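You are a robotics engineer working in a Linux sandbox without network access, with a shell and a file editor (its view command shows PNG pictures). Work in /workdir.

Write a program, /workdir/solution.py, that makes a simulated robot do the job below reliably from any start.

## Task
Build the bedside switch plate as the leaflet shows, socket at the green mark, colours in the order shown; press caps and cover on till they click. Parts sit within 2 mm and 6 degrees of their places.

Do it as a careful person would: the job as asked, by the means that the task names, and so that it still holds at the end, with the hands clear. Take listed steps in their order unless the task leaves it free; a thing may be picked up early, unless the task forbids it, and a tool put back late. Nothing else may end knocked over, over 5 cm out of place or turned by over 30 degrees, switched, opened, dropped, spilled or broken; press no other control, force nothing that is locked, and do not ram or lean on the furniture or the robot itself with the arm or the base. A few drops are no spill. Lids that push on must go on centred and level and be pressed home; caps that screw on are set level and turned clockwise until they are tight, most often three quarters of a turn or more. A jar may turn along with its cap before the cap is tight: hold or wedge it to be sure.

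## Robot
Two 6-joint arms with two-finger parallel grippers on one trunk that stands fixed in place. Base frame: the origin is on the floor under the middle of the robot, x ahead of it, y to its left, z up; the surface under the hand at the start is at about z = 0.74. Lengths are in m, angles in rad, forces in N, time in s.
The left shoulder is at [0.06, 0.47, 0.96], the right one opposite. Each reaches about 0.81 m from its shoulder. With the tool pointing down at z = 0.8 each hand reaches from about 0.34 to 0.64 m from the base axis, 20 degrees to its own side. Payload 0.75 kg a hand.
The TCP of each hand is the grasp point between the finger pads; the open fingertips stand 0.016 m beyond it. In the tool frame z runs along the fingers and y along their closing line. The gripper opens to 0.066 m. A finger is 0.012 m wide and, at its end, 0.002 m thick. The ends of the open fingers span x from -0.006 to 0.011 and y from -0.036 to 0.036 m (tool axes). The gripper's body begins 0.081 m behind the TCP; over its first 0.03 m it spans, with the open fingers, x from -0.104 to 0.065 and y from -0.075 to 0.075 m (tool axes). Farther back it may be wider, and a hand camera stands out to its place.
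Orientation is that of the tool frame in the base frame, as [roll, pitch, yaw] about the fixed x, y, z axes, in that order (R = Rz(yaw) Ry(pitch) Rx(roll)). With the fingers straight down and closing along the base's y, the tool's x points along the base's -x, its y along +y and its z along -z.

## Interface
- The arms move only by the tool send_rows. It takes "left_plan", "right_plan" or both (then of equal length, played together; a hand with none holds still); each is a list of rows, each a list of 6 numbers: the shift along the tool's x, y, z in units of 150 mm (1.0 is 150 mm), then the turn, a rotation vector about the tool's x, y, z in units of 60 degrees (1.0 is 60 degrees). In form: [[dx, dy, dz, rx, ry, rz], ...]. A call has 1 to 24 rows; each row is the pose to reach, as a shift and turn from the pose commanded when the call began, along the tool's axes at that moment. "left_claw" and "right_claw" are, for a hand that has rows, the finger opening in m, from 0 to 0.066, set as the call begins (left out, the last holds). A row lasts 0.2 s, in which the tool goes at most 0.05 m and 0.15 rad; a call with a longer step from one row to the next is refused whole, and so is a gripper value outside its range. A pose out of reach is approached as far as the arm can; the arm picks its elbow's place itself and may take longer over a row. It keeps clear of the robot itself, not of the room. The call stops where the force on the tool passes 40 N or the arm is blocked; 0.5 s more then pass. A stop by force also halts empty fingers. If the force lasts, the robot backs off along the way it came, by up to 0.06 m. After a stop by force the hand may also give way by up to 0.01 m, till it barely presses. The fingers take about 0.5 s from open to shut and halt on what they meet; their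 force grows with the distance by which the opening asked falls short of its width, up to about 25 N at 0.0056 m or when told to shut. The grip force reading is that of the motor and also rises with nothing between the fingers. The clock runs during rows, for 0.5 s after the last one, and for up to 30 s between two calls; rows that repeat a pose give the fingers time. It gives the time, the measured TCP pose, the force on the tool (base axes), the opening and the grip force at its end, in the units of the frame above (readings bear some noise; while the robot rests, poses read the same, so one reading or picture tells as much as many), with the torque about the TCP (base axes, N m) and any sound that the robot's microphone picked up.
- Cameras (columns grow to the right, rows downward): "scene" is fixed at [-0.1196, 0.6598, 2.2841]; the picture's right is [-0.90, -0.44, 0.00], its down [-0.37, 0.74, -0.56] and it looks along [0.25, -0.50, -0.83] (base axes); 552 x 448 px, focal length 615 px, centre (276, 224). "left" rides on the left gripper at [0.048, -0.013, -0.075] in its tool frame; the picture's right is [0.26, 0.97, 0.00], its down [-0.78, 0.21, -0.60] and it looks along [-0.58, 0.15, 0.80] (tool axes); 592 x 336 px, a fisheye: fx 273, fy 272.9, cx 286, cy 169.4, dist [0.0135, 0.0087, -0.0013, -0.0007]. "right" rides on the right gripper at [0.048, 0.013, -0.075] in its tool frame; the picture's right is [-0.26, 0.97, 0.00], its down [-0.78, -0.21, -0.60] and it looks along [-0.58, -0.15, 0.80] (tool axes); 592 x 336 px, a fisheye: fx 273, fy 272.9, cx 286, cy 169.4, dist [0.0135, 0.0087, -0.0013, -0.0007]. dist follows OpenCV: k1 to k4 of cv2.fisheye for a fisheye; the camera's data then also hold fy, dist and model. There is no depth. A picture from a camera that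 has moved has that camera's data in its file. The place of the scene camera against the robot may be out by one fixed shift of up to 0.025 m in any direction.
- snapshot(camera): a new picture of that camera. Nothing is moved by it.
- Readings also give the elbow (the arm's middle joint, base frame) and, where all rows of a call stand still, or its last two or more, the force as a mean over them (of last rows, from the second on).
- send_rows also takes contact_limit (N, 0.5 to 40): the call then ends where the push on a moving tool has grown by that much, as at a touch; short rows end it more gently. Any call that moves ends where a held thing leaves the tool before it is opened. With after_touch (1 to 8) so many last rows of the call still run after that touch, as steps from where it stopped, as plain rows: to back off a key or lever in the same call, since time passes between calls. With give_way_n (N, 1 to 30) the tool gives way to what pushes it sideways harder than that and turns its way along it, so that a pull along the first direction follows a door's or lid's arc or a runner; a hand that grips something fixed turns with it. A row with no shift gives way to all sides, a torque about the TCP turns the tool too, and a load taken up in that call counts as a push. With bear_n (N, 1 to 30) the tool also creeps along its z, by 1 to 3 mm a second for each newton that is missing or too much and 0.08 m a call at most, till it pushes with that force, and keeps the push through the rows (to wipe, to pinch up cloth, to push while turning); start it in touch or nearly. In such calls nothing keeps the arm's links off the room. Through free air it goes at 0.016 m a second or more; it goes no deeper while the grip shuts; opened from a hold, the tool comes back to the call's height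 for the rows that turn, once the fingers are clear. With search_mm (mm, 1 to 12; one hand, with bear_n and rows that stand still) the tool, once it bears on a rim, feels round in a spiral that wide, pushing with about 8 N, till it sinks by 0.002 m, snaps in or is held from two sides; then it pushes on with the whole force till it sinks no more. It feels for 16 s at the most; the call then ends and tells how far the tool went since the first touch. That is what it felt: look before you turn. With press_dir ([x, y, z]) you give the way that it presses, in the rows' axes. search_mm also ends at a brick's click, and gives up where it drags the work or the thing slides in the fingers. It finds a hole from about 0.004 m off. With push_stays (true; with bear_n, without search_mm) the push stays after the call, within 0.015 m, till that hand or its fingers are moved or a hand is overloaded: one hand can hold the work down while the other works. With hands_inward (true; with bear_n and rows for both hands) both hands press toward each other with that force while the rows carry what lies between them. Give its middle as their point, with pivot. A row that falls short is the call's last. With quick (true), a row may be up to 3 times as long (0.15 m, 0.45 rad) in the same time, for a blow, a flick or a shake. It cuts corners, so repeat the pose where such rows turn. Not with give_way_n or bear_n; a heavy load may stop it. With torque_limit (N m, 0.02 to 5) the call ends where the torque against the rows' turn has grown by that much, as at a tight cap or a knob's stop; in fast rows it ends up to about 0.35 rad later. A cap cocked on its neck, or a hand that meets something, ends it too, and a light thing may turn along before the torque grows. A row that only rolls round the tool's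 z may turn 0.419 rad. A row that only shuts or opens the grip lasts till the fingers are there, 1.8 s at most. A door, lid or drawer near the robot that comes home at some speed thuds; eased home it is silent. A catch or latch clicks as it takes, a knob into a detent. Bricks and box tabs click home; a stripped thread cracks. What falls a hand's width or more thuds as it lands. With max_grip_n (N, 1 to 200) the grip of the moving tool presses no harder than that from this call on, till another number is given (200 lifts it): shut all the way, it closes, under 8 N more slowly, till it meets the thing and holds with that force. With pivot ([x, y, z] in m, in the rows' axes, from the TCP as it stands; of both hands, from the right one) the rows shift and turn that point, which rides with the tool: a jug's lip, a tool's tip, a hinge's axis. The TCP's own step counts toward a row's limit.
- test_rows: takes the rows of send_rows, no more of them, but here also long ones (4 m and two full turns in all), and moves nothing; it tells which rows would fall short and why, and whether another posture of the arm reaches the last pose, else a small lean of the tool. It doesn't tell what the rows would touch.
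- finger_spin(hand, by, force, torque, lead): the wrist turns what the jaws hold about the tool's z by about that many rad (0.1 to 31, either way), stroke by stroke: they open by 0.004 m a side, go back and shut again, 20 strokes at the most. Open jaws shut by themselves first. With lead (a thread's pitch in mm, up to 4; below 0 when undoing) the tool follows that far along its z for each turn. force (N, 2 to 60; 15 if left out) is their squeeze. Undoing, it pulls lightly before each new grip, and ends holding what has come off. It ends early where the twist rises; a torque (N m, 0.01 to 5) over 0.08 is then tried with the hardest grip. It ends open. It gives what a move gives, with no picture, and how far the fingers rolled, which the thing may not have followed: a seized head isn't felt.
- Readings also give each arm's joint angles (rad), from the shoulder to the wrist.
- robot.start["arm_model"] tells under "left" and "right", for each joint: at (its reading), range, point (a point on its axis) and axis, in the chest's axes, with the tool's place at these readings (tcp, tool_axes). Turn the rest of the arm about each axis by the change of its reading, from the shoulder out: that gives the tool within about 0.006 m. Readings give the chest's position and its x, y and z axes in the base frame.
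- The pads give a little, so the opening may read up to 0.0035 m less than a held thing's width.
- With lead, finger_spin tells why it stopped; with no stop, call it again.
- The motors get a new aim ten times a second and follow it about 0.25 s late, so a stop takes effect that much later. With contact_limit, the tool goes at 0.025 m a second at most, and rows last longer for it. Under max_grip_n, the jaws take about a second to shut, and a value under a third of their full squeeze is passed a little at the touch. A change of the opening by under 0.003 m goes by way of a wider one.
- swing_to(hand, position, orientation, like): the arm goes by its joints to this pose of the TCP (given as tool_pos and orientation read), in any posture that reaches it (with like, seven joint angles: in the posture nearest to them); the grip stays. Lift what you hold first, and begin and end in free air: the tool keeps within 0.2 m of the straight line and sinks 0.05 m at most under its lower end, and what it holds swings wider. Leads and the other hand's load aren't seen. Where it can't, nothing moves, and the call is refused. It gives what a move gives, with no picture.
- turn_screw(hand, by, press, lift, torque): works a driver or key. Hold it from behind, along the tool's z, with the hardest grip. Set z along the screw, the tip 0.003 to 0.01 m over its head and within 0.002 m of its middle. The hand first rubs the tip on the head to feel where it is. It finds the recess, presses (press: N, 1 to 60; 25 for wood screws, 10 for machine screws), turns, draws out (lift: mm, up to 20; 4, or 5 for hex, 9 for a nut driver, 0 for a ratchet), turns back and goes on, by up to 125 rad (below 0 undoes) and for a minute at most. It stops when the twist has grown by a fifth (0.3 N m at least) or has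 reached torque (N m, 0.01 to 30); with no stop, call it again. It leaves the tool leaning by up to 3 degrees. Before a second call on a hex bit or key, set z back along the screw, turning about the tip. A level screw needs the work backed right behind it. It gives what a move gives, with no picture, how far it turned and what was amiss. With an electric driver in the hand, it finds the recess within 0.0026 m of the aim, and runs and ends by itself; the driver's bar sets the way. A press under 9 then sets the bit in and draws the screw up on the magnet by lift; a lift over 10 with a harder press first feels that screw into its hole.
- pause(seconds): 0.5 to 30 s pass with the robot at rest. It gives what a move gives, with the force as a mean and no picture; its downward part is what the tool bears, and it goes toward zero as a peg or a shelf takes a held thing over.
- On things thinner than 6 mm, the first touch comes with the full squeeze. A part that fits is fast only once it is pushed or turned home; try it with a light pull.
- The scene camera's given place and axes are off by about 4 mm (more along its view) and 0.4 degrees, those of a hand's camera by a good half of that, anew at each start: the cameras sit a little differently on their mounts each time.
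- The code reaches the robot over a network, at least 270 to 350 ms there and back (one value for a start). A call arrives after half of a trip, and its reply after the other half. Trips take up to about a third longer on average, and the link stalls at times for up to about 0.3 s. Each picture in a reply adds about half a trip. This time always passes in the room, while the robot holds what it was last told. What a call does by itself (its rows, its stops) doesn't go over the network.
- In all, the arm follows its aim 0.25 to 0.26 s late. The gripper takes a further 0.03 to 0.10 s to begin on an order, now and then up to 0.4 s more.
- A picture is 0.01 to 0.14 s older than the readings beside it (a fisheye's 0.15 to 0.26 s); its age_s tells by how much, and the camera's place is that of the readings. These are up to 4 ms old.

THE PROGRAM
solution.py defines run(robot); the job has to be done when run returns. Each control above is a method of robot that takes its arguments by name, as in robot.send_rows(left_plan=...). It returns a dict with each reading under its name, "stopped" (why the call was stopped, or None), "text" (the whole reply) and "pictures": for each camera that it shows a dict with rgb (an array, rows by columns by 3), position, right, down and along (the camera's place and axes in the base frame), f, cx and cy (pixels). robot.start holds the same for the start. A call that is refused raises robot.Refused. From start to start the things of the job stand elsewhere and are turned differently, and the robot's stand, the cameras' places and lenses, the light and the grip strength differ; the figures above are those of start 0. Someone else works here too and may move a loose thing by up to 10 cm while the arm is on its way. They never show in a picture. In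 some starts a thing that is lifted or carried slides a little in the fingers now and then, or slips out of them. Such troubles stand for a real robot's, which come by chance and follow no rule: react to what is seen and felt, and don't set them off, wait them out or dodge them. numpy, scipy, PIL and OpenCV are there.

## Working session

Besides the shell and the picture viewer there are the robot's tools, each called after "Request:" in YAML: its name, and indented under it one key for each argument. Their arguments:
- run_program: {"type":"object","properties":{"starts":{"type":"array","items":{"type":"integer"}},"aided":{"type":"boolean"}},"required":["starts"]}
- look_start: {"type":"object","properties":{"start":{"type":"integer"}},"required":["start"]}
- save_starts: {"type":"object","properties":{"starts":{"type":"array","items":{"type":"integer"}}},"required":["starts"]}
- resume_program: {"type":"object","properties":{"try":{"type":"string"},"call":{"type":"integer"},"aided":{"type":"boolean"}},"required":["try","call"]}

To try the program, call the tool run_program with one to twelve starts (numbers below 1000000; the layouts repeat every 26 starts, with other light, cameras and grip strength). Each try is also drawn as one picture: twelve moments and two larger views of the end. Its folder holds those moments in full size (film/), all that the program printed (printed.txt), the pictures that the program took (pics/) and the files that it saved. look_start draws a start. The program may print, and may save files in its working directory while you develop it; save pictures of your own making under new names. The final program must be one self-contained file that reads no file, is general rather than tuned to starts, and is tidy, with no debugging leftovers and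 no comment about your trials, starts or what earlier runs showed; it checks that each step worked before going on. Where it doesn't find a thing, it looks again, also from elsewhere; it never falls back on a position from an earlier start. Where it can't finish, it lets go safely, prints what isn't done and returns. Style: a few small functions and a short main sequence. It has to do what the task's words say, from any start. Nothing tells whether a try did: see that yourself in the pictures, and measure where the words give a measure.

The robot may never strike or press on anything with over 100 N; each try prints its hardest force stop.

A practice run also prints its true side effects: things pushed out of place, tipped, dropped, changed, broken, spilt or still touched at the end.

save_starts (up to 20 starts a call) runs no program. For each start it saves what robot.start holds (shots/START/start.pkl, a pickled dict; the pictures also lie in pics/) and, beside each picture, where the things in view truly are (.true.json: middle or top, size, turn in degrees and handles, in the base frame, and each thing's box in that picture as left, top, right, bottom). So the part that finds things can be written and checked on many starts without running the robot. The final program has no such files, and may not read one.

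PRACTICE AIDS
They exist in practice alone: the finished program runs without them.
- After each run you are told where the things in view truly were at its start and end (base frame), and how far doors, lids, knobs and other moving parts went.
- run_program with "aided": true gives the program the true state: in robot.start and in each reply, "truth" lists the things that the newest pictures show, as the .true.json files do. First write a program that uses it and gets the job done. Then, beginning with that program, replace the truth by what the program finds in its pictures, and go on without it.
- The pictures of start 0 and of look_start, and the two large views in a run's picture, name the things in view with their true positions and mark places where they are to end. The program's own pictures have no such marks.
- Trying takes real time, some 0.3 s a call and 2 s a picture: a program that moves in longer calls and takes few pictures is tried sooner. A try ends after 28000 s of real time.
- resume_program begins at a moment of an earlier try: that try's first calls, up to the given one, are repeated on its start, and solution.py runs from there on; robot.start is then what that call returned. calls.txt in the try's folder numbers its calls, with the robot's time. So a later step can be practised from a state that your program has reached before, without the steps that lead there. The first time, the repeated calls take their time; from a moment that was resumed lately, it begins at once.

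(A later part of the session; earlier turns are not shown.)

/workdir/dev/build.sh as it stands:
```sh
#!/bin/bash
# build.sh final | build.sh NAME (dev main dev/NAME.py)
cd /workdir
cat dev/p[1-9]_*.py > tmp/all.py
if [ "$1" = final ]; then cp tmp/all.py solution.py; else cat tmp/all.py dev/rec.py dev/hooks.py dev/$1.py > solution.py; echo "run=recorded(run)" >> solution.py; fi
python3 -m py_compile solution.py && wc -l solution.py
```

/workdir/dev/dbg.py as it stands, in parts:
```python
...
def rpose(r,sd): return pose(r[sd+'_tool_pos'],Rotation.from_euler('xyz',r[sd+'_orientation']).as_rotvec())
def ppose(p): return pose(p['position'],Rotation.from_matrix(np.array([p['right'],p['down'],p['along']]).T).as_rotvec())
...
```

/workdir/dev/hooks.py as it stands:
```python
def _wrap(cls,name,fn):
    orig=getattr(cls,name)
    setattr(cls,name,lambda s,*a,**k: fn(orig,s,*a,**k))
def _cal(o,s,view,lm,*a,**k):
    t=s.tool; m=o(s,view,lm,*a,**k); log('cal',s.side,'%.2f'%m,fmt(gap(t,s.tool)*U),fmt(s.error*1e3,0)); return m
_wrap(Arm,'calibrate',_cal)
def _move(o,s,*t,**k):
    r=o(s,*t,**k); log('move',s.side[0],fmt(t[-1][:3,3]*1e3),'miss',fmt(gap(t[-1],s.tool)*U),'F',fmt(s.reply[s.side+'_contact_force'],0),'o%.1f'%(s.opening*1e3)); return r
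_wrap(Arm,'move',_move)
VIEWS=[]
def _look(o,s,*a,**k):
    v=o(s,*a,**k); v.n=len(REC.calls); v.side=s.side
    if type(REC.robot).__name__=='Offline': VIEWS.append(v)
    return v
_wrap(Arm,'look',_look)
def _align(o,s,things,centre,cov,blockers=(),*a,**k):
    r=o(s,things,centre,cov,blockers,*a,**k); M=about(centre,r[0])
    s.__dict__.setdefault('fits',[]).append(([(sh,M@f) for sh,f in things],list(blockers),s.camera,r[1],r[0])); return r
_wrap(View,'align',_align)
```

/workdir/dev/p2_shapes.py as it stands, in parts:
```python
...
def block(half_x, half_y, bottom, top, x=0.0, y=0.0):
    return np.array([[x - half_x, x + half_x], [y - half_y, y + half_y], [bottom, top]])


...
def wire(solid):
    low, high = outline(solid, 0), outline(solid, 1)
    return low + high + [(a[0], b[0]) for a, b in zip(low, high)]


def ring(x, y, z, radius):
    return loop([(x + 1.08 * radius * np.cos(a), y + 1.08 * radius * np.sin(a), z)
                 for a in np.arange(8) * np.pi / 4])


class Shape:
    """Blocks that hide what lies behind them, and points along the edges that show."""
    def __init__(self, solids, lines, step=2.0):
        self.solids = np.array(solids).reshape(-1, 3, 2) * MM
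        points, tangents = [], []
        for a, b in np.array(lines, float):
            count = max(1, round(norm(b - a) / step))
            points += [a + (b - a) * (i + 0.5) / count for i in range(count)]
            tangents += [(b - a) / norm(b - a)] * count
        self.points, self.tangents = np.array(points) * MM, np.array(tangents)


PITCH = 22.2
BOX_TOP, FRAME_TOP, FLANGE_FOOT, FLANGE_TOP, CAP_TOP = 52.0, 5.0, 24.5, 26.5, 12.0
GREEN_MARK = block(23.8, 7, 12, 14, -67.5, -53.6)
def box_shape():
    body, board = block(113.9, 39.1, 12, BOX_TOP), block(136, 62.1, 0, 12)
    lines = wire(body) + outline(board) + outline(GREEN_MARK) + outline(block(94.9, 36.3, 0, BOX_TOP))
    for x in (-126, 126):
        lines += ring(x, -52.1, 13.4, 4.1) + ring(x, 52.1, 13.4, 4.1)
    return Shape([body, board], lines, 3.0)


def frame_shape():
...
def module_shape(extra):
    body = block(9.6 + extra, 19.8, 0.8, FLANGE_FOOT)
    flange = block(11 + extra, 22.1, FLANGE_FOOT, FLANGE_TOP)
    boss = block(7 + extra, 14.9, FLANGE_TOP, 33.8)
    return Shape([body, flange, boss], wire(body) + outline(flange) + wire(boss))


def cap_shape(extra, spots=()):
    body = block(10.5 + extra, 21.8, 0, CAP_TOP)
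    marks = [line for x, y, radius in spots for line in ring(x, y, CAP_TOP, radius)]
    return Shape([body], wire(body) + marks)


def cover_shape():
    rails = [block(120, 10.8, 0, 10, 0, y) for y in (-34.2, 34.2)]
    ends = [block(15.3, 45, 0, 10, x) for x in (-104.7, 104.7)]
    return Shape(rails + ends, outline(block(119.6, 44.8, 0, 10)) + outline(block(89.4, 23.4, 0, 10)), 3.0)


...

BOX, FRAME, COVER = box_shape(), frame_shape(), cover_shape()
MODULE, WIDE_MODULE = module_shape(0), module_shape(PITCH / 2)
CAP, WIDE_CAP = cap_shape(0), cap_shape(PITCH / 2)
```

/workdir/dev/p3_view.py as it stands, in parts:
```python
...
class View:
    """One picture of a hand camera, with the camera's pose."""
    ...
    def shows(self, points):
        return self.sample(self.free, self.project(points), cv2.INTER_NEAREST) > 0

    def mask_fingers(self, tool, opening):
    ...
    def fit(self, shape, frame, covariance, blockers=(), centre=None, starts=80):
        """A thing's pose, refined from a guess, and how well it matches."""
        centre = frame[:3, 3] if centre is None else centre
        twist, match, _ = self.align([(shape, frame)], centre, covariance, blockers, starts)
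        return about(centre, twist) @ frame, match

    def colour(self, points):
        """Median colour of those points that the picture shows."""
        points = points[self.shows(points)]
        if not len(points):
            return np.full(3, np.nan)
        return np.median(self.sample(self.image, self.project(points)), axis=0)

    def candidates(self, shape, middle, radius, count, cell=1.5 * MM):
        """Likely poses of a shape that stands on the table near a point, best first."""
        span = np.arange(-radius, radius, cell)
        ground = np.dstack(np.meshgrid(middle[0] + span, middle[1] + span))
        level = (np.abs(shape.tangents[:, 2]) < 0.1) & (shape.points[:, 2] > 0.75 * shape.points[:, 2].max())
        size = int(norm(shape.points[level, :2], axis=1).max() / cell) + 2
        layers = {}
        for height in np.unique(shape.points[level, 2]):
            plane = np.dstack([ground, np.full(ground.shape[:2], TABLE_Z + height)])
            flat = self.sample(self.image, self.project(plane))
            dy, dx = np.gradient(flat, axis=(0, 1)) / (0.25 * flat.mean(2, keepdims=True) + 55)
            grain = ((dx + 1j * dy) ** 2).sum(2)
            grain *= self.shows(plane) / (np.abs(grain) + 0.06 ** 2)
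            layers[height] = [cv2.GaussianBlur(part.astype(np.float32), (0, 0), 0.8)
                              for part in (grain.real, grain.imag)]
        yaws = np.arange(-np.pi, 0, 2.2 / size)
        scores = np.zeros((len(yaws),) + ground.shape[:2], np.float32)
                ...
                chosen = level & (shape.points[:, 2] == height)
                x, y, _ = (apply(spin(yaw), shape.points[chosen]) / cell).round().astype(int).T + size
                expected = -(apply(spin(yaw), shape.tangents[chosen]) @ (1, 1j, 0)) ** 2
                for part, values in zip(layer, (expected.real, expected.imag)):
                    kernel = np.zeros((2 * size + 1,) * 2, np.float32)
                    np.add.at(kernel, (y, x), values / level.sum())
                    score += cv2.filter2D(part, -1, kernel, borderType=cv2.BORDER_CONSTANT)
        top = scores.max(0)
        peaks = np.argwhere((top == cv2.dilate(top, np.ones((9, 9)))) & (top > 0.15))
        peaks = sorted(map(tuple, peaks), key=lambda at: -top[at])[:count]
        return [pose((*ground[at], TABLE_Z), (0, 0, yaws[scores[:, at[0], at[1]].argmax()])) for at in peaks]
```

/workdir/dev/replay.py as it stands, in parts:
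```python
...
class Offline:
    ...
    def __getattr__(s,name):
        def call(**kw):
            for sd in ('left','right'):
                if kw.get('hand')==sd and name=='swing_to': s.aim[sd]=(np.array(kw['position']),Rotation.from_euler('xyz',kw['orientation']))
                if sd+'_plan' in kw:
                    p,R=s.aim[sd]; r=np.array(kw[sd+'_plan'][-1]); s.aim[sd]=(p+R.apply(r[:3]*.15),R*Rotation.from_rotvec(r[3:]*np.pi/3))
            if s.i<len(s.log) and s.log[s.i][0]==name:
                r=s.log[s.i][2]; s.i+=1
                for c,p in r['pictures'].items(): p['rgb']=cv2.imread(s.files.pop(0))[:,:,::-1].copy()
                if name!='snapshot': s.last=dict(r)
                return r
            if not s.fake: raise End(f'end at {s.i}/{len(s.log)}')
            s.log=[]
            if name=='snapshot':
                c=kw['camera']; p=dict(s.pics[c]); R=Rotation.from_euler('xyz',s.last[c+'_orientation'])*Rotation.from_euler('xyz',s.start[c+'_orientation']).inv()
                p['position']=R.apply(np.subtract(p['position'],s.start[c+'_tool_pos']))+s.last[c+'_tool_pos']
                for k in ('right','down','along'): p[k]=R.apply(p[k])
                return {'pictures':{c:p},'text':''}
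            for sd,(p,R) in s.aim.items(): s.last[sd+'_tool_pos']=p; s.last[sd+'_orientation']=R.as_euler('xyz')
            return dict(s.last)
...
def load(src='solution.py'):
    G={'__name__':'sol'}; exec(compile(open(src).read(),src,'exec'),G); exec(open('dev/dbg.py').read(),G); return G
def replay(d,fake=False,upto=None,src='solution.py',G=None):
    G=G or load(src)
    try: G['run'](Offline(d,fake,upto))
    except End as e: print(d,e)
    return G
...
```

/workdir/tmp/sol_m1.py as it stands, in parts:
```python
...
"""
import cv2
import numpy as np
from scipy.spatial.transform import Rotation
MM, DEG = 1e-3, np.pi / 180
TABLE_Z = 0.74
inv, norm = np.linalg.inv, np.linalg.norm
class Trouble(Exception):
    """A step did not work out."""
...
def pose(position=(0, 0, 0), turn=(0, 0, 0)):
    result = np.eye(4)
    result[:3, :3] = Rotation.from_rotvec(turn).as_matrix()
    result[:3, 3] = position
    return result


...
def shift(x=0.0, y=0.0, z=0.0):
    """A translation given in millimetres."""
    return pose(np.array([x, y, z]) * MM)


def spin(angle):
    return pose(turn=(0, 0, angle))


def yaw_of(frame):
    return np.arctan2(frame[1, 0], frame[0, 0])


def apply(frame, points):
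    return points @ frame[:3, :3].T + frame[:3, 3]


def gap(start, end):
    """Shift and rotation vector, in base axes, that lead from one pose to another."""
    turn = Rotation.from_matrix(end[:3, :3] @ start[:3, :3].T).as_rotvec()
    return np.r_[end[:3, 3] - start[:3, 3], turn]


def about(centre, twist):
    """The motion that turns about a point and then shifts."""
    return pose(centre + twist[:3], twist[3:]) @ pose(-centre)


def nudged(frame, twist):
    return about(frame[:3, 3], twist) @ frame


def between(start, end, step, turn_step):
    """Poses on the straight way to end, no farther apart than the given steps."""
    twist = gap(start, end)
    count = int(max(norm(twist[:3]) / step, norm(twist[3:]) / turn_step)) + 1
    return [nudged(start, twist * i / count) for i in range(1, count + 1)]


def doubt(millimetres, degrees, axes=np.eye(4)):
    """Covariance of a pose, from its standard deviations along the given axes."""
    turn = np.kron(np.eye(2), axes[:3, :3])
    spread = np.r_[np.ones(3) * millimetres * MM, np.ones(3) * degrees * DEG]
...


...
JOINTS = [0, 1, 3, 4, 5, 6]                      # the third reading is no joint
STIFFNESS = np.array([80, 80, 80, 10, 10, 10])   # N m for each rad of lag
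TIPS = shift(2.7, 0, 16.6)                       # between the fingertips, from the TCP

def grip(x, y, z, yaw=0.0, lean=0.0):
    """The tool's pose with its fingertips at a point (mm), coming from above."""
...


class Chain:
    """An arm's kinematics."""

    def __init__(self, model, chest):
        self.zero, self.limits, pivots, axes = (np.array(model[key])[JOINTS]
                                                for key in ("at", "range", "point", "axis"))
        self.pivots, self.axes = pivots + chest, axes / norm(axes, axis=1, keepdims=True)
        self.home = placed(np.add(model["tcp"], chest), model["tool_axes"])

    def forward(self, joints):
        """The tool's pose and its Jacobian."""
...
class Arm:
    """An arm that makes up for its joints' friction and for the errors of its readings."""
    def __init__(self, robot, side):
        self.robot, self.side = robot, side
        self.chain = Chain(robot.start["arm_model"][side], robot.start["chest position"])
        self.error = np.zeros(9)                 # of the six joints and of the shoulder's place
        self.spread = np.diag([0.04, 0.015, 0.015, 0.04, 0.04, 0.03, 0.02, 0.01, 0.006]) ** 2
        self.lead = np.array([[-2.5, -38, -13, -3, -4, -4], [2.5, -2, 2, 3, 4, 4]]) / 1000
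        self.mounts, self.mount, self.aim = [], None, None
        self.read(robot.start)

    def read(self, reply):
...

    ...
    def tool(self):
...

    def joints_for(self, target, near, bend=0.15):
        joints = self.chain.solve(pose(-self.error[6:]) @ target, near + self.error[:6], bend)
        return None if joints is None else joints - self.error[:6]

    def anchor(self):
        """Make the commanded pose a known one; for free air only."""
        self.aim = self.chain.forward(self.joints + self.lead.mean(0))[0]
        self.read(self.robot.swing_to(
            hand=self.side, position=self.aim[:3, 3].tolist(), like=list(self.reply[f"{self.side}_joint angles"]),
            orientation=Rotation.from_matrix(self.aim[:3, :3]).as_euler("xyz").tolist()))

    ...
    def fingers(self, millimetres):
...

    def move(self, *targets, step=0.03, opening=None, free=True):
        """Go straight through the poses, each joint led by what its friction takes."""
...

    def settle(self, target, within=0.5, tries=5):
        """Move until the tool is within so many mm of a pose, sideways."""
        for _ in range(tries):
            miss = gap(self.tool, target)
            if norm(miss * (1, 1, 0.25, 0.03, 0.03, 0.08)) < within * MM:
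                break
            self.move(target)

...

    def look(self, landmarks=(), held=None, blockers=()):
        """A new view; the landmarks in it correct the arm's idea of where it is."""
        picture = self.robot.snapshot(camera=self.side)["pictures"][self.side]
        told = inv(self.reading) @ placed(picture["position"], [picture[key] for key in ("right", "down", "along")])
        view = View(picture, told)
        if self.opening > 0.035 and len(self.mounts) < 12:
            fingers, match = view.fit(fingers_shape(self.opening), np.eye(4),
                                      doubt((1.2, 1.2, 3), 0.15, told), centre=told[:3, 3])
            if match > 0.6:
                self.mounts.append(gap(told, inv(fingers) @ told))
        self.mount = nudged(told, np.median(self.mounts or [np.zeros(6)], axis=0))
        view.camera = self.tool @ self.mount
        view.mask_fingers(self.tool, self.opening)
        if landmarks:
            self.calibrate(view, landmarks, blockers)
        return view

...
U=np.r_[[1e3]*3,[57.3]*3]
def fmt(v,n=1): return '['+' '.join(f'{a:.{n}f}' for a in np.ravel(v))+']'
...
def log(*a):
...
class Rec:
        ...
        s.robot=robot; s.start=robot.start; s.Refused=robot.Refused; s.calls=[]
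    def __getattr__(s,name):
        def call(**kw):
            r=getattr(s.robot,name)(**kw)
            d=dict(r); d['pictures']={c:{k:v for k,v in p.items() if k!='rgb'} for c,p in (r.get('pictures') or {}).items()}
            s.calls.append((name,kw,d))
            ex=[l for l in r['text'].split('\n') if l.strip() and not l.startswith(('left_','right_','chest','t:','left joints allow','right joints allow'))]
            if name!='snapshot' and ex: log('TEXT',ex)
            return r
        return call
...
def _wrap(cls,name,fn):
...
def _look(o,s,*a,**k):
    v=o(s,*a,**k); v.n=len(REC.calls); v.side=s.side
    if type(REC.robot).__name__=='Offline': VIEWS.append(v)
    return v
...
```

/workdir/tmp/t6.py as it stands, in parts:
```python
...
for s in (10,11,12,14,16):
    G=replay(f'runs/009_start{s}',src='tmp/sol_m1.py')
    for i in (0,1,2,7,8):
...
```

View /workdir/tmp/a.png

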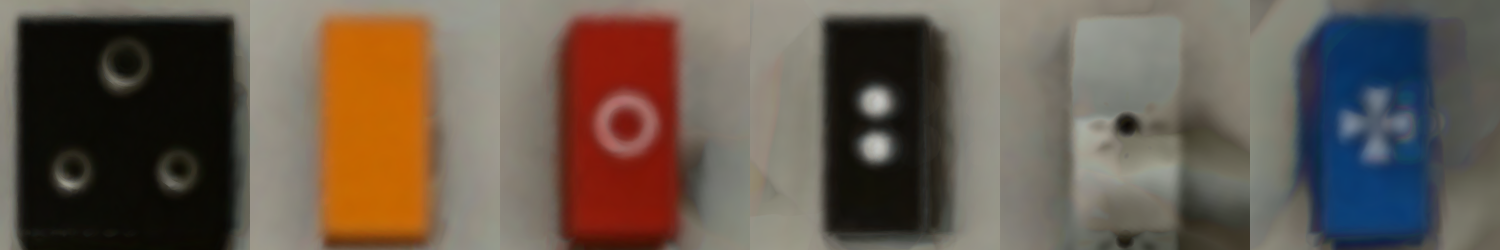

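```bash
cd /workdir; python3 - <<'E'
s=open('dev/p1_base.py').read()
s=s.replace("import cv2\n","from dataclasses import dataclass\n\nimport cv2\n")
s=s.replace('''def spin(angle):''','''def raised(frame, millimetres):
    return shift(z=millimetres) @ frame


def spin(angle):''')
open('dev/p1_base.py','w').write(s)

s=open('dev/p2_shapes.py').read()
s=s.replace("block(11 + extra, 22.1,","block(10.9 + extra, 22.05,").replace("block(7 + extra, 14.9, FLANGE_TOP, 33.8)","block(6.9 + extra, 14.85, FLANGE_TOP, 34.2)").replace("block(119.6, 44.8, 0, 10)","block(120, 44.9, 0, 10)").replace("block(89.4, 23.4, 0, 10)","block(89.7, 23.3, 0, 10)")
s=s.replace('''np.array(tangents)
''','''np.array(tangents)
        self.half = self.solids[:, :2, 1].max(0, initial=0)
        self.height = self.solids[:, 2, 1].max(initial=0)
''',1)
a=s.index("BOX, FRAME, COVER =")
s=s[:a]+'''BOX, FRAME, COVER = box_shape(), frame_shape(), cover_shape()
REST = [(Shape([bar], wire(bar)), shift(x, 0, -REST_TOP))
        for x, bar in ((-94, block(6, 50, 0, REST_TOP)), (0, block(94, 6, 0, REST_TOP)), (94, block(6, 50, 0, REST_TOP)))]


@dataclass(eq=False)
class Part:
    name: str
    shape: Shape
    seat: np.ndarray          # its place, from the box
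    entry: float              # mm over its place where it meets what it fits on
    pinch: np.ndarray         # the block that the fingers grip
    tint: tuple = (1, 1, 1)   # its hue beside the table's
    dark: bool = False
    symbol: tuple = ()        # spots (x, y) on its top that stand out from it
    clicks: bool = False
    pose: np.ndarray = None
    seated: bool = False

    @property
    def plate(self):
        return self.shape in (FRAME, COVER)


def module(name, slot, wide=0, **looks):
    extra = wide * PITCH / 2
    return Part(name, module_shape(extra), shift(slot * PITCH, 0, BOX_TOP + FRAME_TOP - FLANGE_FOOT),
                FLANGE_FOOT, block(7 + extra, 15, FLANGE_TOP + 0.5, 34), **looks)


def cap(name, slot, wide=0, rings=(), **looks):
    extra, foot = wide * PITCH / 2, BOX_TOP + FRAME_TOP + FLANGE_TOP - FLANGE_FOOT
    return Part(name, cap_shape(extra, rings), shift(slot * PITCH, 0, foot),
                8, block(10.4 + extra, 21.8, 3, CAP_TOP), clicks=True, **looks)


def leaflet():
    """The parts in the order of the leaflet's steps."""
    black = dict(dark=True, symbol=((0, -4.6), (0, 4.6)), rings=((0, -4.6, 3), (0, 4.6, 3)))
    holes = [a[:2] for hole in ((0, 11.7, 0, 4.2), (-10.6, -9.2, 0, 3.1), (10.6, -9.2, 0, 3.1)) for a, _ in ring(*hole)]
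    return [
        Part("grid frame", FRAME, shift(z=BOX_TOP), 7, block(PITCH + 0.9, 20, -1, FRAME_TOP)),
        module("socket module", -3, wide=1, dark=True),
        *[module("switch module", slot - 1.5, tint=(1, 0.97, 0.87)) for slot in range(5)],
        module("lamp module", 3.5, tint=(1, 0.82, 0.25)),
        cap("socket face", -3, wide=1, dark=True, symbol=tuple(holes)),
        cap("red rocker", -1.5, tint=(1, 0.24, 0.14), rings=((0, 0, 4.3), (0, 0, 6.6))),
        cap("black rocker", -0.5, **black),
        cap("white rocker", 0.5, symbol=((0, 0),), rings=((0, 0, 2.3),)),
        cap("blue rocker", 1.5, tint=(0.15, 0.52, 1)),
        cap("black rocker", 2.5, **black),
        cap("orange lens", 3.5, tint=(1, 0.54, 0.06)),
        Part("cover plate", COVER, shift(z=BOX_TOP), 19, block(20, 10.8, 5, 10, 0, -34.2), dark=True, clicks=True),
    ]

'''
s=s.replace("body = block(10.5 + extra","body = block(10.4 + extra")
open('dev/p2_shapes.py','w').write(s)

s=open('dev/p3_view.py').read()
s=s.replace('''    def candidates(self, shape, middle, radius, count, cell=1.5 * MM):
        """Likely poses of a shape that stands on the table near a point, best first."""
        span = np.arange(-radius, radius, cell)
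''','''    def candidates(self, shape, foot, count):
        """Likely poses of a shape that stands level at a height, best first."""
        cell = (3 if shape.half[0] > 0.05 else 1.5) * MM
        span, middle = np.arange(-120, 120) * cell, self.camera[:3, 3] + 0.12 * self.camera[:3, 2]
''').replace("TABLE_Z + height","foot + height").replace("(*ground[at], TABLE_Z)","(*ground[at], foot)").replace("(top > 0.15)","(top > 0.08)")
open('dev/p3_view.py','w').write(s)

s=open('dev/p4_arm.py').read()
s=s.replace("STIFFNESS = np.array([80, 80, 80, 10, 10, 10])   # N m for each rad of lag\n","")
a=s.index("    def settle(");b=s.index("    def look(")
s=s[:a]+s[b:]
s=s.replace('''    def joints_for(self, target, near, bend=0.15):
''','''    def joints_for(self, target, near=None, bend=0.4):
        near = self.joints * (1, 1, 1, 0, 1, 0) if near is None else near
''').replace("def look(self, landmarks=(), held=None, blockers=())","def look(self, landmarks=(), blockers=())")
s=s.replace("self.mounts, self.mount, self.aim = [], None, None","self.mounts, self.mount, self.aim = [], None, None\n        self.load, self.held = None, None        # the part in hand, and its pose from the tool")
s=s.replace('''class Chain:''','''def hand_points(opening):
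    """Points on the outside of the hand, in tool axes: fingers, rail, cameras and wrist."""
    reach = opening / 2
    rims = [(-2, 7.5, reach + 3, 16), (-5, 9, reach + 7, 6), (-15, 15, reach + 18, -20), (-27, 27, reach + 40, -45),
            (-30, 30, 75, -81), (45, 65, 28, -62), (-104, -65, 25, -81), (-104, 45, 35, -130)]
    return np.array([(x, y, z) for back, front, wide, z in rims for x in (back, front) for y in (-wide, wide)]) * MM


class Chain:''')
open('dev/p4_arm.py','w').write(s)
E
cat > dev/p5_find.py <<'E'

# ---------------------------------------------------------------- finding things

def looks_like(view, part, frame):
    """Whether hue and symbol at a pose are the part's, and its brightness beside the table's."""
    def top(spots):
        return view.colour(apply(frame, np.array([(x * MM, y * MM, part.shape.height) for x, y in spots]))) + 8

    end = 0.82 * (part.shape.half[1] / MM if part.plate else part.pinch[1, 1])
    body = top([(x, y) for x in (-4, 0, 4) for y in (-end, end)])
    around = [(np.cos(a), np.sin(a), 0) for a in np.arange(24) * np.pi / 12] * np.r_[part.shape.half + 0.028, 0]
    ratio = body / (view.colour(apply(frame, around)) + 8)
    alike = np.abs(ratio / ratio.max() - part.tint).max() < (0.45 if part.dark else 0.2)
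    if part.symbol:
        alike &= np.log(top(part.symbol).sum() / body.sum()) * (1 if part.dark else -1) > 0.15
    return alike, ratio.max()


def judge(views, part, frame):
    """How well all views that show a place agree on the part being there, and its pose."""
    scores, shades = [], []
    for view in sorted(views, key=lambda view: norm(gap(view.camera, frame)[:3]))[:4]:
        if view.shows(apply(frame, part.shape.points)).mean() > (0.5 if part.plate else 0.8):
            spread = doubt((1, 1, 0.7), (0.3, 0.3, 1)) if scores else doubt((2.5, 2.5, 0.7), (0.3, 0.3, 4))
            fitted, match = view.fit(part.shape, frame, spread, starts=30)
            frame = frame if scores else fitted
            alike, shade = looks_like(view, part, fitted)
            scores.append(match if alike else match / 3)
            shades.append(shade)
    if not scores or not (min(shades) < 0.6 if part.dark else part.plate or np.median(shades) > 0.45):
        return 0, frame
    return sum(scores) / (len(scores) + 0.3), frame


def sightings(views, part):
    """The poses at which the views show a thing like the part, best first."""
    foot, guesses = TABLE_Z + part.plate * REST_TOP * MM, []
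    for view in views:
        for guess in view.candidates(part.shape, foot, 3 if part.plate else 20):
            if not any(norm(gap(guess, other) * (1, 1, 1, 0, 0, 0.015)) < 0.004 for other in guesses):
                guesses.append(guess)
    ranked = sorted((judge(views, part, guess) for guess in guesses), key=lambda found: -found[0])
    return [frame for score, frame in ranked if score > 0.38]


def clearance(points, things):
    """How far the points keep from the things, each taken as a block down to the table."""
    least = np.full(points.shape[:-1], np.inf)
    for shape, frame in things:
        local = apply(inv(frame), points)
        beside = (np.abs(local[..., :2]) - shape.half).max(-1)
        least = np.minimum(least, np.maximum(beside, local[..., 2] - shape.height))
    return least.min(-1)


def find_box(arm, stations):
    """Where the arm sees the back box with its green mark, and the view."""
    for station in stations:
        arm.move(station, step=0.04, opening=66)
        view = arm.look()
        for guess in view.candidates(BOX, TABLE_Z, 4):
            seen, match = view.fit(BOX, guess, doubt(10, 3), starts=200)
            red, green, blue = view.colour(apply(seen, GREEN_MARK.mean(1)[None] * MM))
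            if match > 0.55 and green > 1.05 * max(red, blue):
                return seen, view
    raise Trouble(f"the {arm.side} hand does not see the back box")

E
cat > dev/p6_job.py <<'E'

# ---------------------------------------------------------------- the job

WORK_HALF_WIDTH = 0.42   # the hands keep within this of the box, along the row
AWAY = -np.pi / 2        # the grip's yaw at which the hand's camera looks away from the robot


class Bench:
    """The two arms, the box and what is known of the parts."""

    def __init__(self, robot):
        self.left, self.right = Arm(robot, "left"), Arm(robot, "right")
        self.parts, self.box, self.rests = leaflet(), None, []

    def landmarks(self):
        frame = self.parts[0]
        return [(BOX, self.box)] + [(FRAME, frame.pose)] * frame.seated

    def things(self, but=None):
        return [(part.shape, part.pose) for part in self.parts if part.pose is not None and part is not but]

    def room(self, points, but=None):
        """How far the points keep from all things and from the work area's ends."""
        ends = WORK_HALF_WIDTH - np.abs(apply(inv(self.box), points)[..., 0]).max(-1)
        return clearance(points, self.things(but) + self.rests + [(BOX, self.box)]), ends

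    def look(self, arm):
        if arm.load:
            arm.load.pose = arm.tool @ arm.held
        frame = self.parts[0]
        return arm.look(self.landmarks(), self.things(but=frame if frame.seated else None))

    def travel(self, arm, target, opening=None):
        """Go to a pose by a way that passes over all that stands between."""
        points = hand_points(opening or arm.opening / MM)
        if arm.load:
            points = np.vstack([points, apply(arm.held, arm.load.shape.points)])
        for height in TABLE_Z + np.arange(0.045, 0.13, 0.005):
            start, end = (raised(at, max(0, height - apply(at, points)[:, 2].min()) / MM) for at in (arm.tool, target))
            way = [start, arm.halfway(start, end), end]
            swept = [apply(at, points) for a, b in zip(way, way[1:]) for at in between(a, b, 0.008, 0.1)]
            if self.room(np.vstack(swept), arm.load)[0] > 0.012:
                break
        arm.move(*way, target, opening=opening, step=0.03 if arm.load else 0.04)

    def park(self, arm):
        place = (-410, -240, 170) if arm is self.left else (210, -110, 120)
        target = self.box @ grip(*place, AWAY if arm is self.left else -0.5)
        if norm(gap(arm.tool, target)[:3]) > 0.03:
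            self.travel(arm, target, 66)

    def make_way(self, arm, place):
        """Park the other arm if it is near a place that this one goes to."""
        other = self.left if arm is self.right else self.right
        if other is self.left or norm(gap(other.tool, place)[:2]) < 0.4:
            self.park(other)


def calibrate(bench):
    """Find the box, which sets the frame for all else, and adjust both arms to it."""
    left, right = bench.left, bench.right
    left.anchor()
    right.anchor()
    left.move(grip(280, 180, 960, np.pi), step=0.04)
    seen, view = find_box(right, [grip(x, y, 970, np.pi) for x, y in ((445, -190), (400, -160), (480, -240), (380, -280))])
    level = about(right.tool[:3, 3] + (0, 0, 0.2), np.r_[0, 0, 0, np.cross(seen[:3, 2], (0, 0, 1))]) @ seen
    bench.box = pose((*level[:2, 3], TABLE_Z), (0, 0, yaw_of(level)))
    right.calibrate(view, bench.landmarks(), seen=seen)
    right.calibrate(view, bench.landmarks())
    for station in (grip(0, -60, 120, AWAY), grip(90, 0, 110)):
        right.move(bench.box @ station, step=0.04)
        bench.look(right)
    bench.park(right)
    seen, view = find_box(left, [grip(x, y, 950, 150 * DEG, lean * DEG)
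                                 for x, y, lean in ((395, -40, 20), (385, -70, 30), (440, -30, 30))])
    left.calibrate(view, bench.landmarks(), seen=seen)
    left.calibrate(view, bench.landmarks())
    left.move(grip(400, 40, 860, 110 * DEG, 10 * DEG), step=0.04)
    bench.look(left)


def survey(bench, arm, offset=0):
    """Look over an arm's side of the table and note where the loose parts stand."""
    side = -280 if arm is bench.left else 260
    views = []
    for y in (-200, -135, -70, -5, 50):
        stations = [bench.box @ grip(side + offset, y, 165, AWAY, lean * DEG) for lean in range(0, 50, 5)]
        station = next((at for at in stations if arm.reaches(at)), None)
        if station is not None:
            bench.make_way(arm, station)
            bench.travel(arm, station, 66)
            views.append(bench.look(arm))
    parts = [part for part in bench.parts if not part.seated and part.clicks == (arm is bench.right)]
    found = {name: sightings(views, part) for name, part in {part.name: part for part in parts}.items()}
    for part in parts:
        part.pose = None
    for part in sorted(parts, key=lambda part: -part.shape.half[0]):
        others = bench.things() + [(BOX, bench.box)]
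        free = (at for at in found[part.name] if clearance(apply(at, part.shape.points * (0.7, 0.7, 0)), others) > 0)
        part.pose = next(free, None)
        if part.plate and part.pose is not None:
            bench.rests += [(bar, part.pose @ at) for bar, at in REST]


def hold_on(part, yaw, lean):
    """The tool's pose on a part, and the width between the fingers."""
    x, y, z = part.pinch
    return grip(x.mean(), y.mean(), z[0] + 4.8 * abs(np.sin(lean)), yaw, lean), np.ptp(y if abs(np.cos(yaw)) > 0.5 else x)


def best_hold(bench, part, arms, yaws, leans, goal):
    """The arm and hold that take the part to a goal most upright and with most room."""
    options = []
    for arm in arms:
        for yaw in yaws:
            for lean in np.array(leans) * DEG:
                hold, width = hold_on(part, yaw, lean)
                points = np.vstack([apply(at @ hold, hand_points(width + 9)) for at in (part.pose, goal)])
                things, ends = bench.room(points[points[:, 2] > TABLE_Z + 0.02 + 0.06 * part.plate], part)
                cost = abs(lean) + 0.1 * abs(yaw) + 60 * max(0, 0.008 - things) + 20 * max(0, -ends)
                options.append((cost, arm, hold, width))
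    for cost, arm, hold, width in sorted(options, key=lambda option: option[0]):
        if all(arm.reaches(raised(at @ hold, up)) for at in (part.pose, goal) for up in (0, 45)):
            return arm, hold, width
    return None


def locate(bench, arm, part, spread):
    """Refine a loose part's pose from close by."""
    view = bench.look(arm)
    frame, match = view.fit(part.shape, part.pose, doubt((spread, spread, 0.8), (0.3, 0.3, spread)),
                            bench.things(but=part), starts=150)
    if match < 0.45:
        part.pose = None
        raise Trouble("it is no longer where it was seen")
    part.pose = frame


def track(bench, arm):
    """See how the part lies in the hand now."""
    view, part = bench.look(arm), arm.load
    tips = (arm.tool @ TIPS)[:3, 3]
    frame, match = view.fit(part.shape, arm.tool @ arm.held, doubt((1.5, 0.5, 1.5), (1, 3, 1), arm.tool), centre=tips)
    if match < 0.35:
        raise Trouble("it is not seen in the hand")
    arm.held = inv(arm.tool) @ frame


def pick(bench, arm, part, hold, width):
    bench.make_way(arm, part.pose)
    bench.travel(arm, part.pose @ hold @ shift(z=-55), 66)
    for back, spread in ((20, 5), (0, 1.5)):
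        locate(bench, arm, part, spread)
        arm.move(part.pose @ hold @ shift(z=-back), opening=width + 9, step=0.012, free=back > 0)
    arm.fingers(0)
    if abs(arm.opening / MM + 1.2 - width) > 2.5:
        raise Trouble("the fingers did not close on it")
    arm.load = part
    arm.held = nudged(inv(hold), gap(inv(hold), inv(arm.tool) @ part.pose) * (1, 0, 1, 0, 1, 0))
    arm.move(raised(arm.tool, 12), step=0.012)
    track(bench, arm)


def let_go(arm, by=9):
    arm.load.pose, arm.load = arm.tool @ arm.held, None
    arm.fingers(min(66, arm.opening / MM + by))
    arm.move(raised(arm.tool, 12), raised(arm.tool, 12) @ shift(z=-20), step=0.012)


def free_spot(bench, part):
    """A clear place near the part where the right hand can take it upright."""
    x, y = np.meshgrid(np.arange(-300, 340, 8), np.arange(-190, 90, 8))
    spots = apply(bench.box, np.c_[x.ravel(), y.ravel(), np.zeros(x.size)] * MM)
    footprint = (part.shape.points[::3] * (1, 1, 0)) @ bench.box[:3, :3].T - (0, 0, 0.02)
    room = bench.room(spots[:, None] + footprint, part)[0]
    stretch = norm((spots - bench.right.chain.pivots[1])[:, :2], axis=1)
    cost = norm(spots - part.pose[:3, 3], axis=1) + 20 * (0.022 - room).clip(0) + 20 * (stretch - 0.555).clip(0)
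    return pose(spots[cost.argmin()], (0, 0, yaw_of(bench.box)))


def bring_near(bench, part):
    """Move a part that the right hand cannot take upright to where it can."""
    spot = free_spot(bench, part)
    plan = best_hold(bench, part, (bench.left, bench.right), np.arange(-1, 3) * np.pi / 2, range(0, 60, 4), spot)
    if plan is None:
        raise Trouble("no hand reaches it")
    arm = plan[0]
    pick(bench, arm, part, *plan[1:])
    bench.travel(arm, raised(spot @ inv(arm.held), 12))
    track(bench, arm)
    arm.move(raised(spot @ inv(arm.held), -3), step=0.004, free=False)
    let_go(arm)
    part.pose = spot


def fetch(bench, part):
    """Get the part into the right hand."""
    for offset in (0, -45, 45):
        if part.pose is None:
            survey(bench, bench.right if part.clicks else bench.left, offset)
    if part.pose is None:
        raise Trouble("it is nowhere to be seen")
    for _ in range(3):
        plan = best_hold(bench, part, [bench.right], [AWAY if part.shape is FRAME else 0],
                         [0] if part.plate else range(-24, 13, 4), bench.box @ part.seat)
        if plan:
            return pick(bench, plan[0], part, *plan[1:])
        bring_near(bench, part)
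    raise Trouble("the right hand does not reach it")


def insert(bench, part):
    """Lower the held part onto what it fits, trying again where it stands on a rim."""
    arm, seat = bench.right, bench.box @ part.seat
    bench.travel(arm, raised(seat @ inv(arm.held), part.entry + 24))
    track(bench, arm)
    for attempt in range(10):
        aside = 0.4 * np.sqrt(max(0, attempt - 1))
        mouth = seat @ shift(aside * np.cos(2.4 * attempt), aside * np.sin(2.4 * attempt), part.entry)
        for height in (12, 4):
            arm.move(raised(mouth @ inv(arm.held), height), step=0.004)
            track(bench, arm)
        arm.move(raised(mouth @ inv(arm.held), -6.5), step=0.003, free=False)
        if gap(mouth, arm.tool @ arm.held)[2] < -3 * MM:
            return
    raise Trouble("it does not go in")


def press_home(bench, part):
    """Push the held part down; the joints give, so a deeper aim presses harder."""
    arm = bench.right
    home = raised(arm.tool, gap(arm.tool @ arm.held, bench.box @ part.seat)[2] / MM)
    for depth in (5, 9, 13):
        if "snap" in arm.reply["text"]:
            return
        arm.move(raised(home, -depth), step=0.005, free=False)
        if not part.clicks:
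            return


def check_seated(bench, part):
    arm, seat = bench.right, bench.box @ part.seat
    part.pose = seat
    arm.fingers(66)
    view = bench.look(arm)
    frame, match = view.fit(part.shape, seat, doubt((1, 1, 2), 1.5), [] if part.plate else bench.landmarks())
    miss = gap(seat, frame)
    if match < 0.35 or norm(miss[:3]) > 3 * MM or norm(miss[3:]) > 4 * DEG:
        raise Trouble("it does not sit in its place")
    part.seated = True


def fit_part(bench, part):
    fetch(bench, part)
    insert(bench, part)
    press_home(bench, part)
    let_go(bench.right)
    check_seated(bench, part)

E
python3 - <<'E'
s=open('dev/p4_arm.py').read()
s=s.replace('''    def anchor(self):''','''    def reaches(self, target):
        return self.joints_for(target, bend=0.55) is not None

    def halfway(self, start, end):
        """The middle of a way, turned so that the wrist goes round by its free side."""
        ends = [self.joints_for(at) for at in (start, end)]
        if any(joints is None for joints in ends):
            raise Trouble(f"out of the {self.side} arm's reach")
        middle = self.chain.forward(np.mean(ends, axis=0) + self.error[:6])[0]
        middle[:3, 3] = (start[:3, 3] + end[:3, 3]) / 2
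        return middle

    def anchor(self):''')
open('dev/p4_arm.py','w').write(s)
s=open('dev/replay.py').read()
s=s.replace('''            if not s.fake: raise End''','''            if s.i<len(s.log) and name!='snapshot': return dict(s.last,stopped=None)
            if not s.fake: raise End''')
s=s.replace('''    def __getattr__(s,name):''','''    def sync(s):
        while s.i<len(s.log) and s.log[s.i][0]!='snapshot': s.last=dict(s.log[s.i][2]); s.i+=1
        return s.last
    def __getattr__(s,name):''')
open('dev/replay.py','w').write(s)
s=open('dev/hooks.py').read()
s=s.replace("    v=o(s,*a,**k); v.n=len(REC.calls);","    off=type(REC.robot).__name__=='Offline'\n    if off: s.read(REC.robot.sync())\n    v=o(s,*a,**k); v.n=REC.robot.i if off else len(REC.calls);")
s+='''
def _fn(name,fn):
    orig=globals()[name]; globals()[name]=lambda *a,**k: fn(orig,*a,**k)
LAST={}
def _fit(o,s,shape,frame,*a,**k):
    r=o(s,shape,frame,*a,**k); LAST['fit']='%.2f '%r[1]+fmt(gap(np.eye(4),inv(frame)@r[0])*U); return r
_wrap(View,'fit',_fit)
def _after(name):
    def f(o,*a,**k):
        try: return o(*a,**k)
        finally: log(name,LAST.get('fit'))
    return f
for n in ('locate','track','check_seated'): _fn(n,_after(n))
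def _pick(o,b,arm,part,hold,width):
    log('PICK',part.name,arm.side,fmt(gap(np.eye(4),part.pose)*U,0),'z',fmt(hold[:3,2],2),width); return o(b,arm,part,hold,width)
_fn('pick',_pick)
def _survey(o,b,*a,**k):
    t=time.time(); r=o(b,*a,**k); log('SURVEY','%.0fs'%(time.time()-t),'; '.join(p.name[:8]+fmt(gap(np.eye(4),p.pose)[[0,1,5]]*U[[0,1,5]],0) for p in b.parts if p.pose is not None and not p.seated)); return r
_fn('survey',_survey)
def _tr(o,s,*a):
    log('TROUBLE',*a); o(s,*a)
_wrap(Trouble,'__init__',_tr)
'''
open('dev/hooks.py','w').write(s)
E
cat > dev/m3.py <<'E'
def run(robot):
    global B
    B=bench=Bench(robot);R=B.right
    calibrate(bench)
    survey(bench,bench.left);survey(bench,bench.right)
    for part in bench.parts[:-1]:
        for i in range(3):
            try:
                fit_part(bench,part);break
            except Trouble as e:
                if 'no longer' in str(e): continue
                if 'not sit' in str(e): part.seated=True;break
                raise
    part=bench.parts[-1];seat=B.box@part.seat
    fetch(bench,part)
    B.travel(R,raised(seat@inv(R.held),38));track(B,R)
    for h in (28,22,17,13,9):
        R.move(raised(seat@inv(R.held),h),step=.003,free=h>20);track(B,R)
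    let_go(R,5);B.look(R)
    for d in (4,9,14,18):
        R.move(seat@grip(0,0,28),opening=62);R.move(seat@grip(0,0,10-d),step=.004,free=False)
        if 'snap' in R.reply['text']: break
    R.move(seat@grip(0,0,50));B.look(R)
    R.move(B.box@grip(0,-80,80,AWAY,20*DEG));B.look(R)
E
dev/build.sh m3; python3 - <<'E'
import sys;sys.path.insert(0,'dev')
from replay import *
G=replay('runs/009_start16',src='tmp/sol_m1.py');V=G['VIEWS']
G=load();globals().update(G)
import time
for v in V: v.__class__=G['View']
for p in {p.name:p for p in leaflet()}.values():
    t=time.time();vs=V[3:7] if p.clicks else V[9:];S=sightings(vs,p)
    print(p.name,'%.1f'%(time.time()-t),[fmt(gap(np.eye(4),f)[[0,1,5]]*U[[0,1,5]],0)+'%.2f'%judge(vs,p,f)[0] for f in S[:8]])
E
```

```text
1002 solution.py
box [483.9 -181.2 740.0 0.0 0.0 -89.2]Traceback (most recent call last):
  File "<stdin>", line 4, in <module>
  File "/workdir/dev/replay.py", line 40, in load
    G={'__name__':'sol'}; exec(compile(open(src).read(),src,'exec'),G); exec(open('dev/dbg.py').read(),G); return G
                          ~~~~^^^^^^^^^^^^^^^^^^^^^^^^^^^^^^^^^^^^^^^^
  File "solution.py", line 183, in <module>
    for x, bar in ((-94, block(6, 50, 0, REST_TOP)), (0, block(94, 6, 0, REST_TOP)), (94, block(6, 50, 0, REST_TOP)))]
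                                         ^^^^^^^^
NameError: name 'REST_TOP' is not defined
```

```bash
cd /workdir; sed -i 's/FLANGE_TOP, CAP_TOP = 52.0, 5.0, 24.5, 26.5, 12.0/FLANGE_TOP, CAP_TOP, REST_TOP = 52.0, 5.0, 24.5, 26.5, 12.0, 12.0/' dev/p2_shapes.py; sed -i "s/'__name__':'sol'/'__name__':'__main__'/" dev/replay.py; dev/build.sh m3; cat > tmp/t8.py <<'E'
import sys;sys.path.insert(0,'dev')
from replay import *
for s in sys.argv[1:]:
  G=replay(f'runs/009_start{s}',src='tmp/sol_m1.py');V=G['VIEWS'];T=G['REC'].start['truth']
  G=load();globals().update(G)
  import time
  for v in V: v.__class__=G['View']
  for p in {p.name:p for p in leaflet()}.values():
    t=time.time();vs=V[3:7] if p.clicks else V[9:];S=sightings(vs,p)
    tr=[t_ for t_ in T if p.name in t_['name']]
    print(p.name[:8],'%.0fs'%(time.time()-t),' '.join(('+' if any(norm(f[:2,3]-q['centre'][:2])<.018 and abs(yaw_of(f)/DEG-q['yaw'])<8 for q in tr) else fmt(gap(np.eye(4),f)[[0,1,5]]*U[[0,1,5]],0))+'%.2f'%judge(vs,p,f)[0] for f in S[:8]),end=' | ')
  print()
E
python3 tmp/t8.py 16 12 & python3 tmp/t8.py 10 11 14 > tmp/o1; wait; cat tmp/o1
```

```text
1002 solution.py
box [483.9 -181.2 740.0 0.0 0.0 -89.2]
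grid fra 1s +0.62 +0.49 [318 -140 -86]0.44 | socket m 3s +0.62 | switch m 3s +0.63 +0.55 +0.53 +0.52 +0.52 [648 -83 -25]0.42 [677 -61 -112]0.41 +0.45 | lamp mod 3s +0.66 | socket f 2s +0.75 [498 -349 -177]0.42 | red rock 2s +0.67 | black ro 2s +0.63 +0.62 [512 -439 -169]0.56 [499 -430 -78]0.55 | white ro 2s +0.56 | blue roc 2s +0.82 | orange l 2s +0.81 +0.81 | cover pl 2s +0.68 [618 -354 -100]0.46 | 
box [526.7 -167.0 740.0 0.0 0.0 -89.2]
EXC KeyError('right')
grid fra 0s  | socket m 0s  | switch m 0s  | lamp mod 0s  | socket f 2s [651 -345 -102]0.17 | red rock 2s [430 -521 -97]0.65 | black ro 2s [544 -401 -86]0.78 [471 -371 -111]0.67 [471 -371 -111]0.66 | white ro 2s [309 -476 -56]0.63 [255 -518 -174]0.40 | blue roc 2s [617 -447 -106]0.76 | orange l 2s [519 -443 -86]0.85 | cover pl 1s [361 -304 -91]0.64 | 
box [483.0 -188.8 740.0 -0.0 -0.0 -92.0]
grid fra 1s +0.46 | socket m 3s +0.69 | switch m 3s +0.67 +0.63 +0.62 +0.59 +0.55 [530 70 -97]0.46 [630 -91 -26]0.41 | lamp mod 3s +0.62 | socket f 2s +0.74 [600 -444 -101]0.39 | red rock 2s +0.66 | black ro 2s +0.66 +0.63 [500 -461 -10]0.54 [487 -470 -101]0.43 | white ro 2s +0.53 | blue roc 2s +0.77 | orange l 2s +0.80 | cover pl 1s +0.66 [615 -336 -99]0.29 | 
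box [475.2 -187.8 740.0 -0.0 -0.0 -91.9]
grid fra 1s +0.58 | socket m 3s +0.64 [630 -83 -108]0.42 +0.41 | switch m 2s +0.62 +0.61 +0.57 +0.54 +0.44 | lamp mod 3s  | socket f 2s +0.74 +0.74 [617 -311 177]0.39 | red rock 2s [381 -530 -88]0.64 | black ro 2s +0.73 +0.70 [574 -504 -22]0.54 [569 -502 -22]0.46 [556 -508 -112]0.24 | white ro 2s  | blue roc 2s [471 -537 -105]0.76 [464 -535 -105]0.77 | orange l 2s [468 -448 -55]0.77 | cover pl 1s  | 
box [493.5 -207.9 740.0 -0.0 -0.0 -91.3]
grid fra 2s +0.65 [315 -66 -103]0.52 | socket m 4s [643 55 -93]0.70 [325 -18 -103]0.40 | switch m 3s [528 44 -97]0.65 [447 -24 -101]0.64 [428 103 -71]0.55 [432 164 -47]0.53 [340 139 -126]0.52 [344 15 -13]0.40 [334 -10 -103]0.38 | lamp mod 4s [609 -35 -77]0.64 | socket f 2s [520 -497 -91]0.64 [520 -497 179]0.21 | red rock 2s [434 -533 -79]0.67 | black ro 2s [423 -387 -78]0.62 [497 -384 -80]0.53 [520 -486 -92]0.47 [530 -496 179]0.46 [519 -508 -91]0.42 | white ro 2s  | blue roc 2s [601 -577 -76]0.69 | orange l 2s +0.72 | cover pl 2s  | 
```

```bash
cd /workdir; cat > tmp/t9.py <<'E'
import sys;sys.path.insert(0,'dev')
from replay import *
G=load();globals().update(G)
S=pickle.load(open('shots/0/start.pkl','rb'));M=inv(rpose(S,'right'))@ppose(S['pictures']['right'])
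ims=[]
for d in sorted(glob.glob('runs/00[89]_*')):
    f=sorted(glob.glob(d+'/pics/*right.png'))[1];p=json.load(open(f[:-3]+'json'));p['rgb']=cv2.imread(f)[:,:,::-1]
    v=View(p,ppose(p));v.mask_fingers(v.camera@inv(M),.066)
    g=v.candidates(BOX,.74,1)[0];R=[]
    for k in range(4):
        a,m=v.fit(BOX,g@shift(*np.random.randn(2)*2),doubt(10,3),starts=200);b,m2=v.fit(BOX,a,doubt(6,2),starts=200);R+=[(m,m2)]
    print(d[5:],fmt(R,2),fmt(gap(g,b)*U))
E
python3 tmp/t9.py
```

```text
008_start0 [0.83 0.83 0.83 0.83 0.64 0.83 0.83 0.83] [1.2 0.5 -4.4 1.5 2.4 -0.9]
008_start1 [0.84 0.84 0.84 0.84 0.71 0.84 0.84 0.84] [3.1 0.6 -2.2 -0.8 0.3 1.0]
008_start2 [0.60 0.77 0.65 0.78 0.74 0.77 0.76 0.77] [5.4 -2.2 2.1 -1.6 -3.3 -1.6]
008_start3 [0.77 0.77 0.77 0.77 0.77 0.77 0.77 0.77] [3.7 -0.4 -0.9 -0.6 -1.9 -0.4]
008_start4 [0.84 0.84 0.65 0.84 0.84 0.84 0.84 0.84] [4.5 -0.0 -4.8 -1.2 -0.1 -1.2]
008_start5 [0.81 0.81 0.81 0.80 0.80 0.81 0.81 0.81] [3.2 0.5 -1.6 0.9 1.7 -0.9]
008_start6 [0.80 0.80 0.80 0.80 0.80 0.80 0.80 0.80] [7.1 -0.6 -4.6 -1.2 -2.7 -1.7]
008_start7 [0.81 0.81 0.67 0.81 0.67 0.81 0.81 0.81] [4.7 0.0 -5.9 1.4 0.2 -0.2]
008_start8 [0.59 0.58 0.78 0.78 0.78 0.78 0.78 0.78] [8.6 0.7 -5.1 0.1 -3.5 -3.0]
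008_start9 [0.79 0.79 0.78 0.79 0.66 0.79 0.78 0.79] [4.1 -2.3 -5.9 -1.8 -0.6 -1.7]
009_start10 [0.83 0.83 0.83 0.83 0.83 0.83 0.69 0.69] [6.0 3.3 -12.7 -0.2 0.2 -1.0]
009_start11 [0.83 0.83 0.83 0.83 0.83 0.83 0.83 0.83] [7.2 0.9 -4.4 0.5 -2.7 -0.9]
009_start12 [0.76 0.76 0.76 0.76 0.76 0.76 0.76 0.76] [5.3 -2.2 -2.7 -2.3 -3.3 -2.0]
009_start14 [0.81 0.81 0.81 0.81 0.81 0.81 0.81 0.81] [2.0 1.4 -6.0 4.2 2.6 2.3]
009_start16 [0.84 0.84 0.68 0.67 0.84 0.84 0.68 0.67] [3.5 22.3 -1.3 -3.1 -1.1 -1.5]
```

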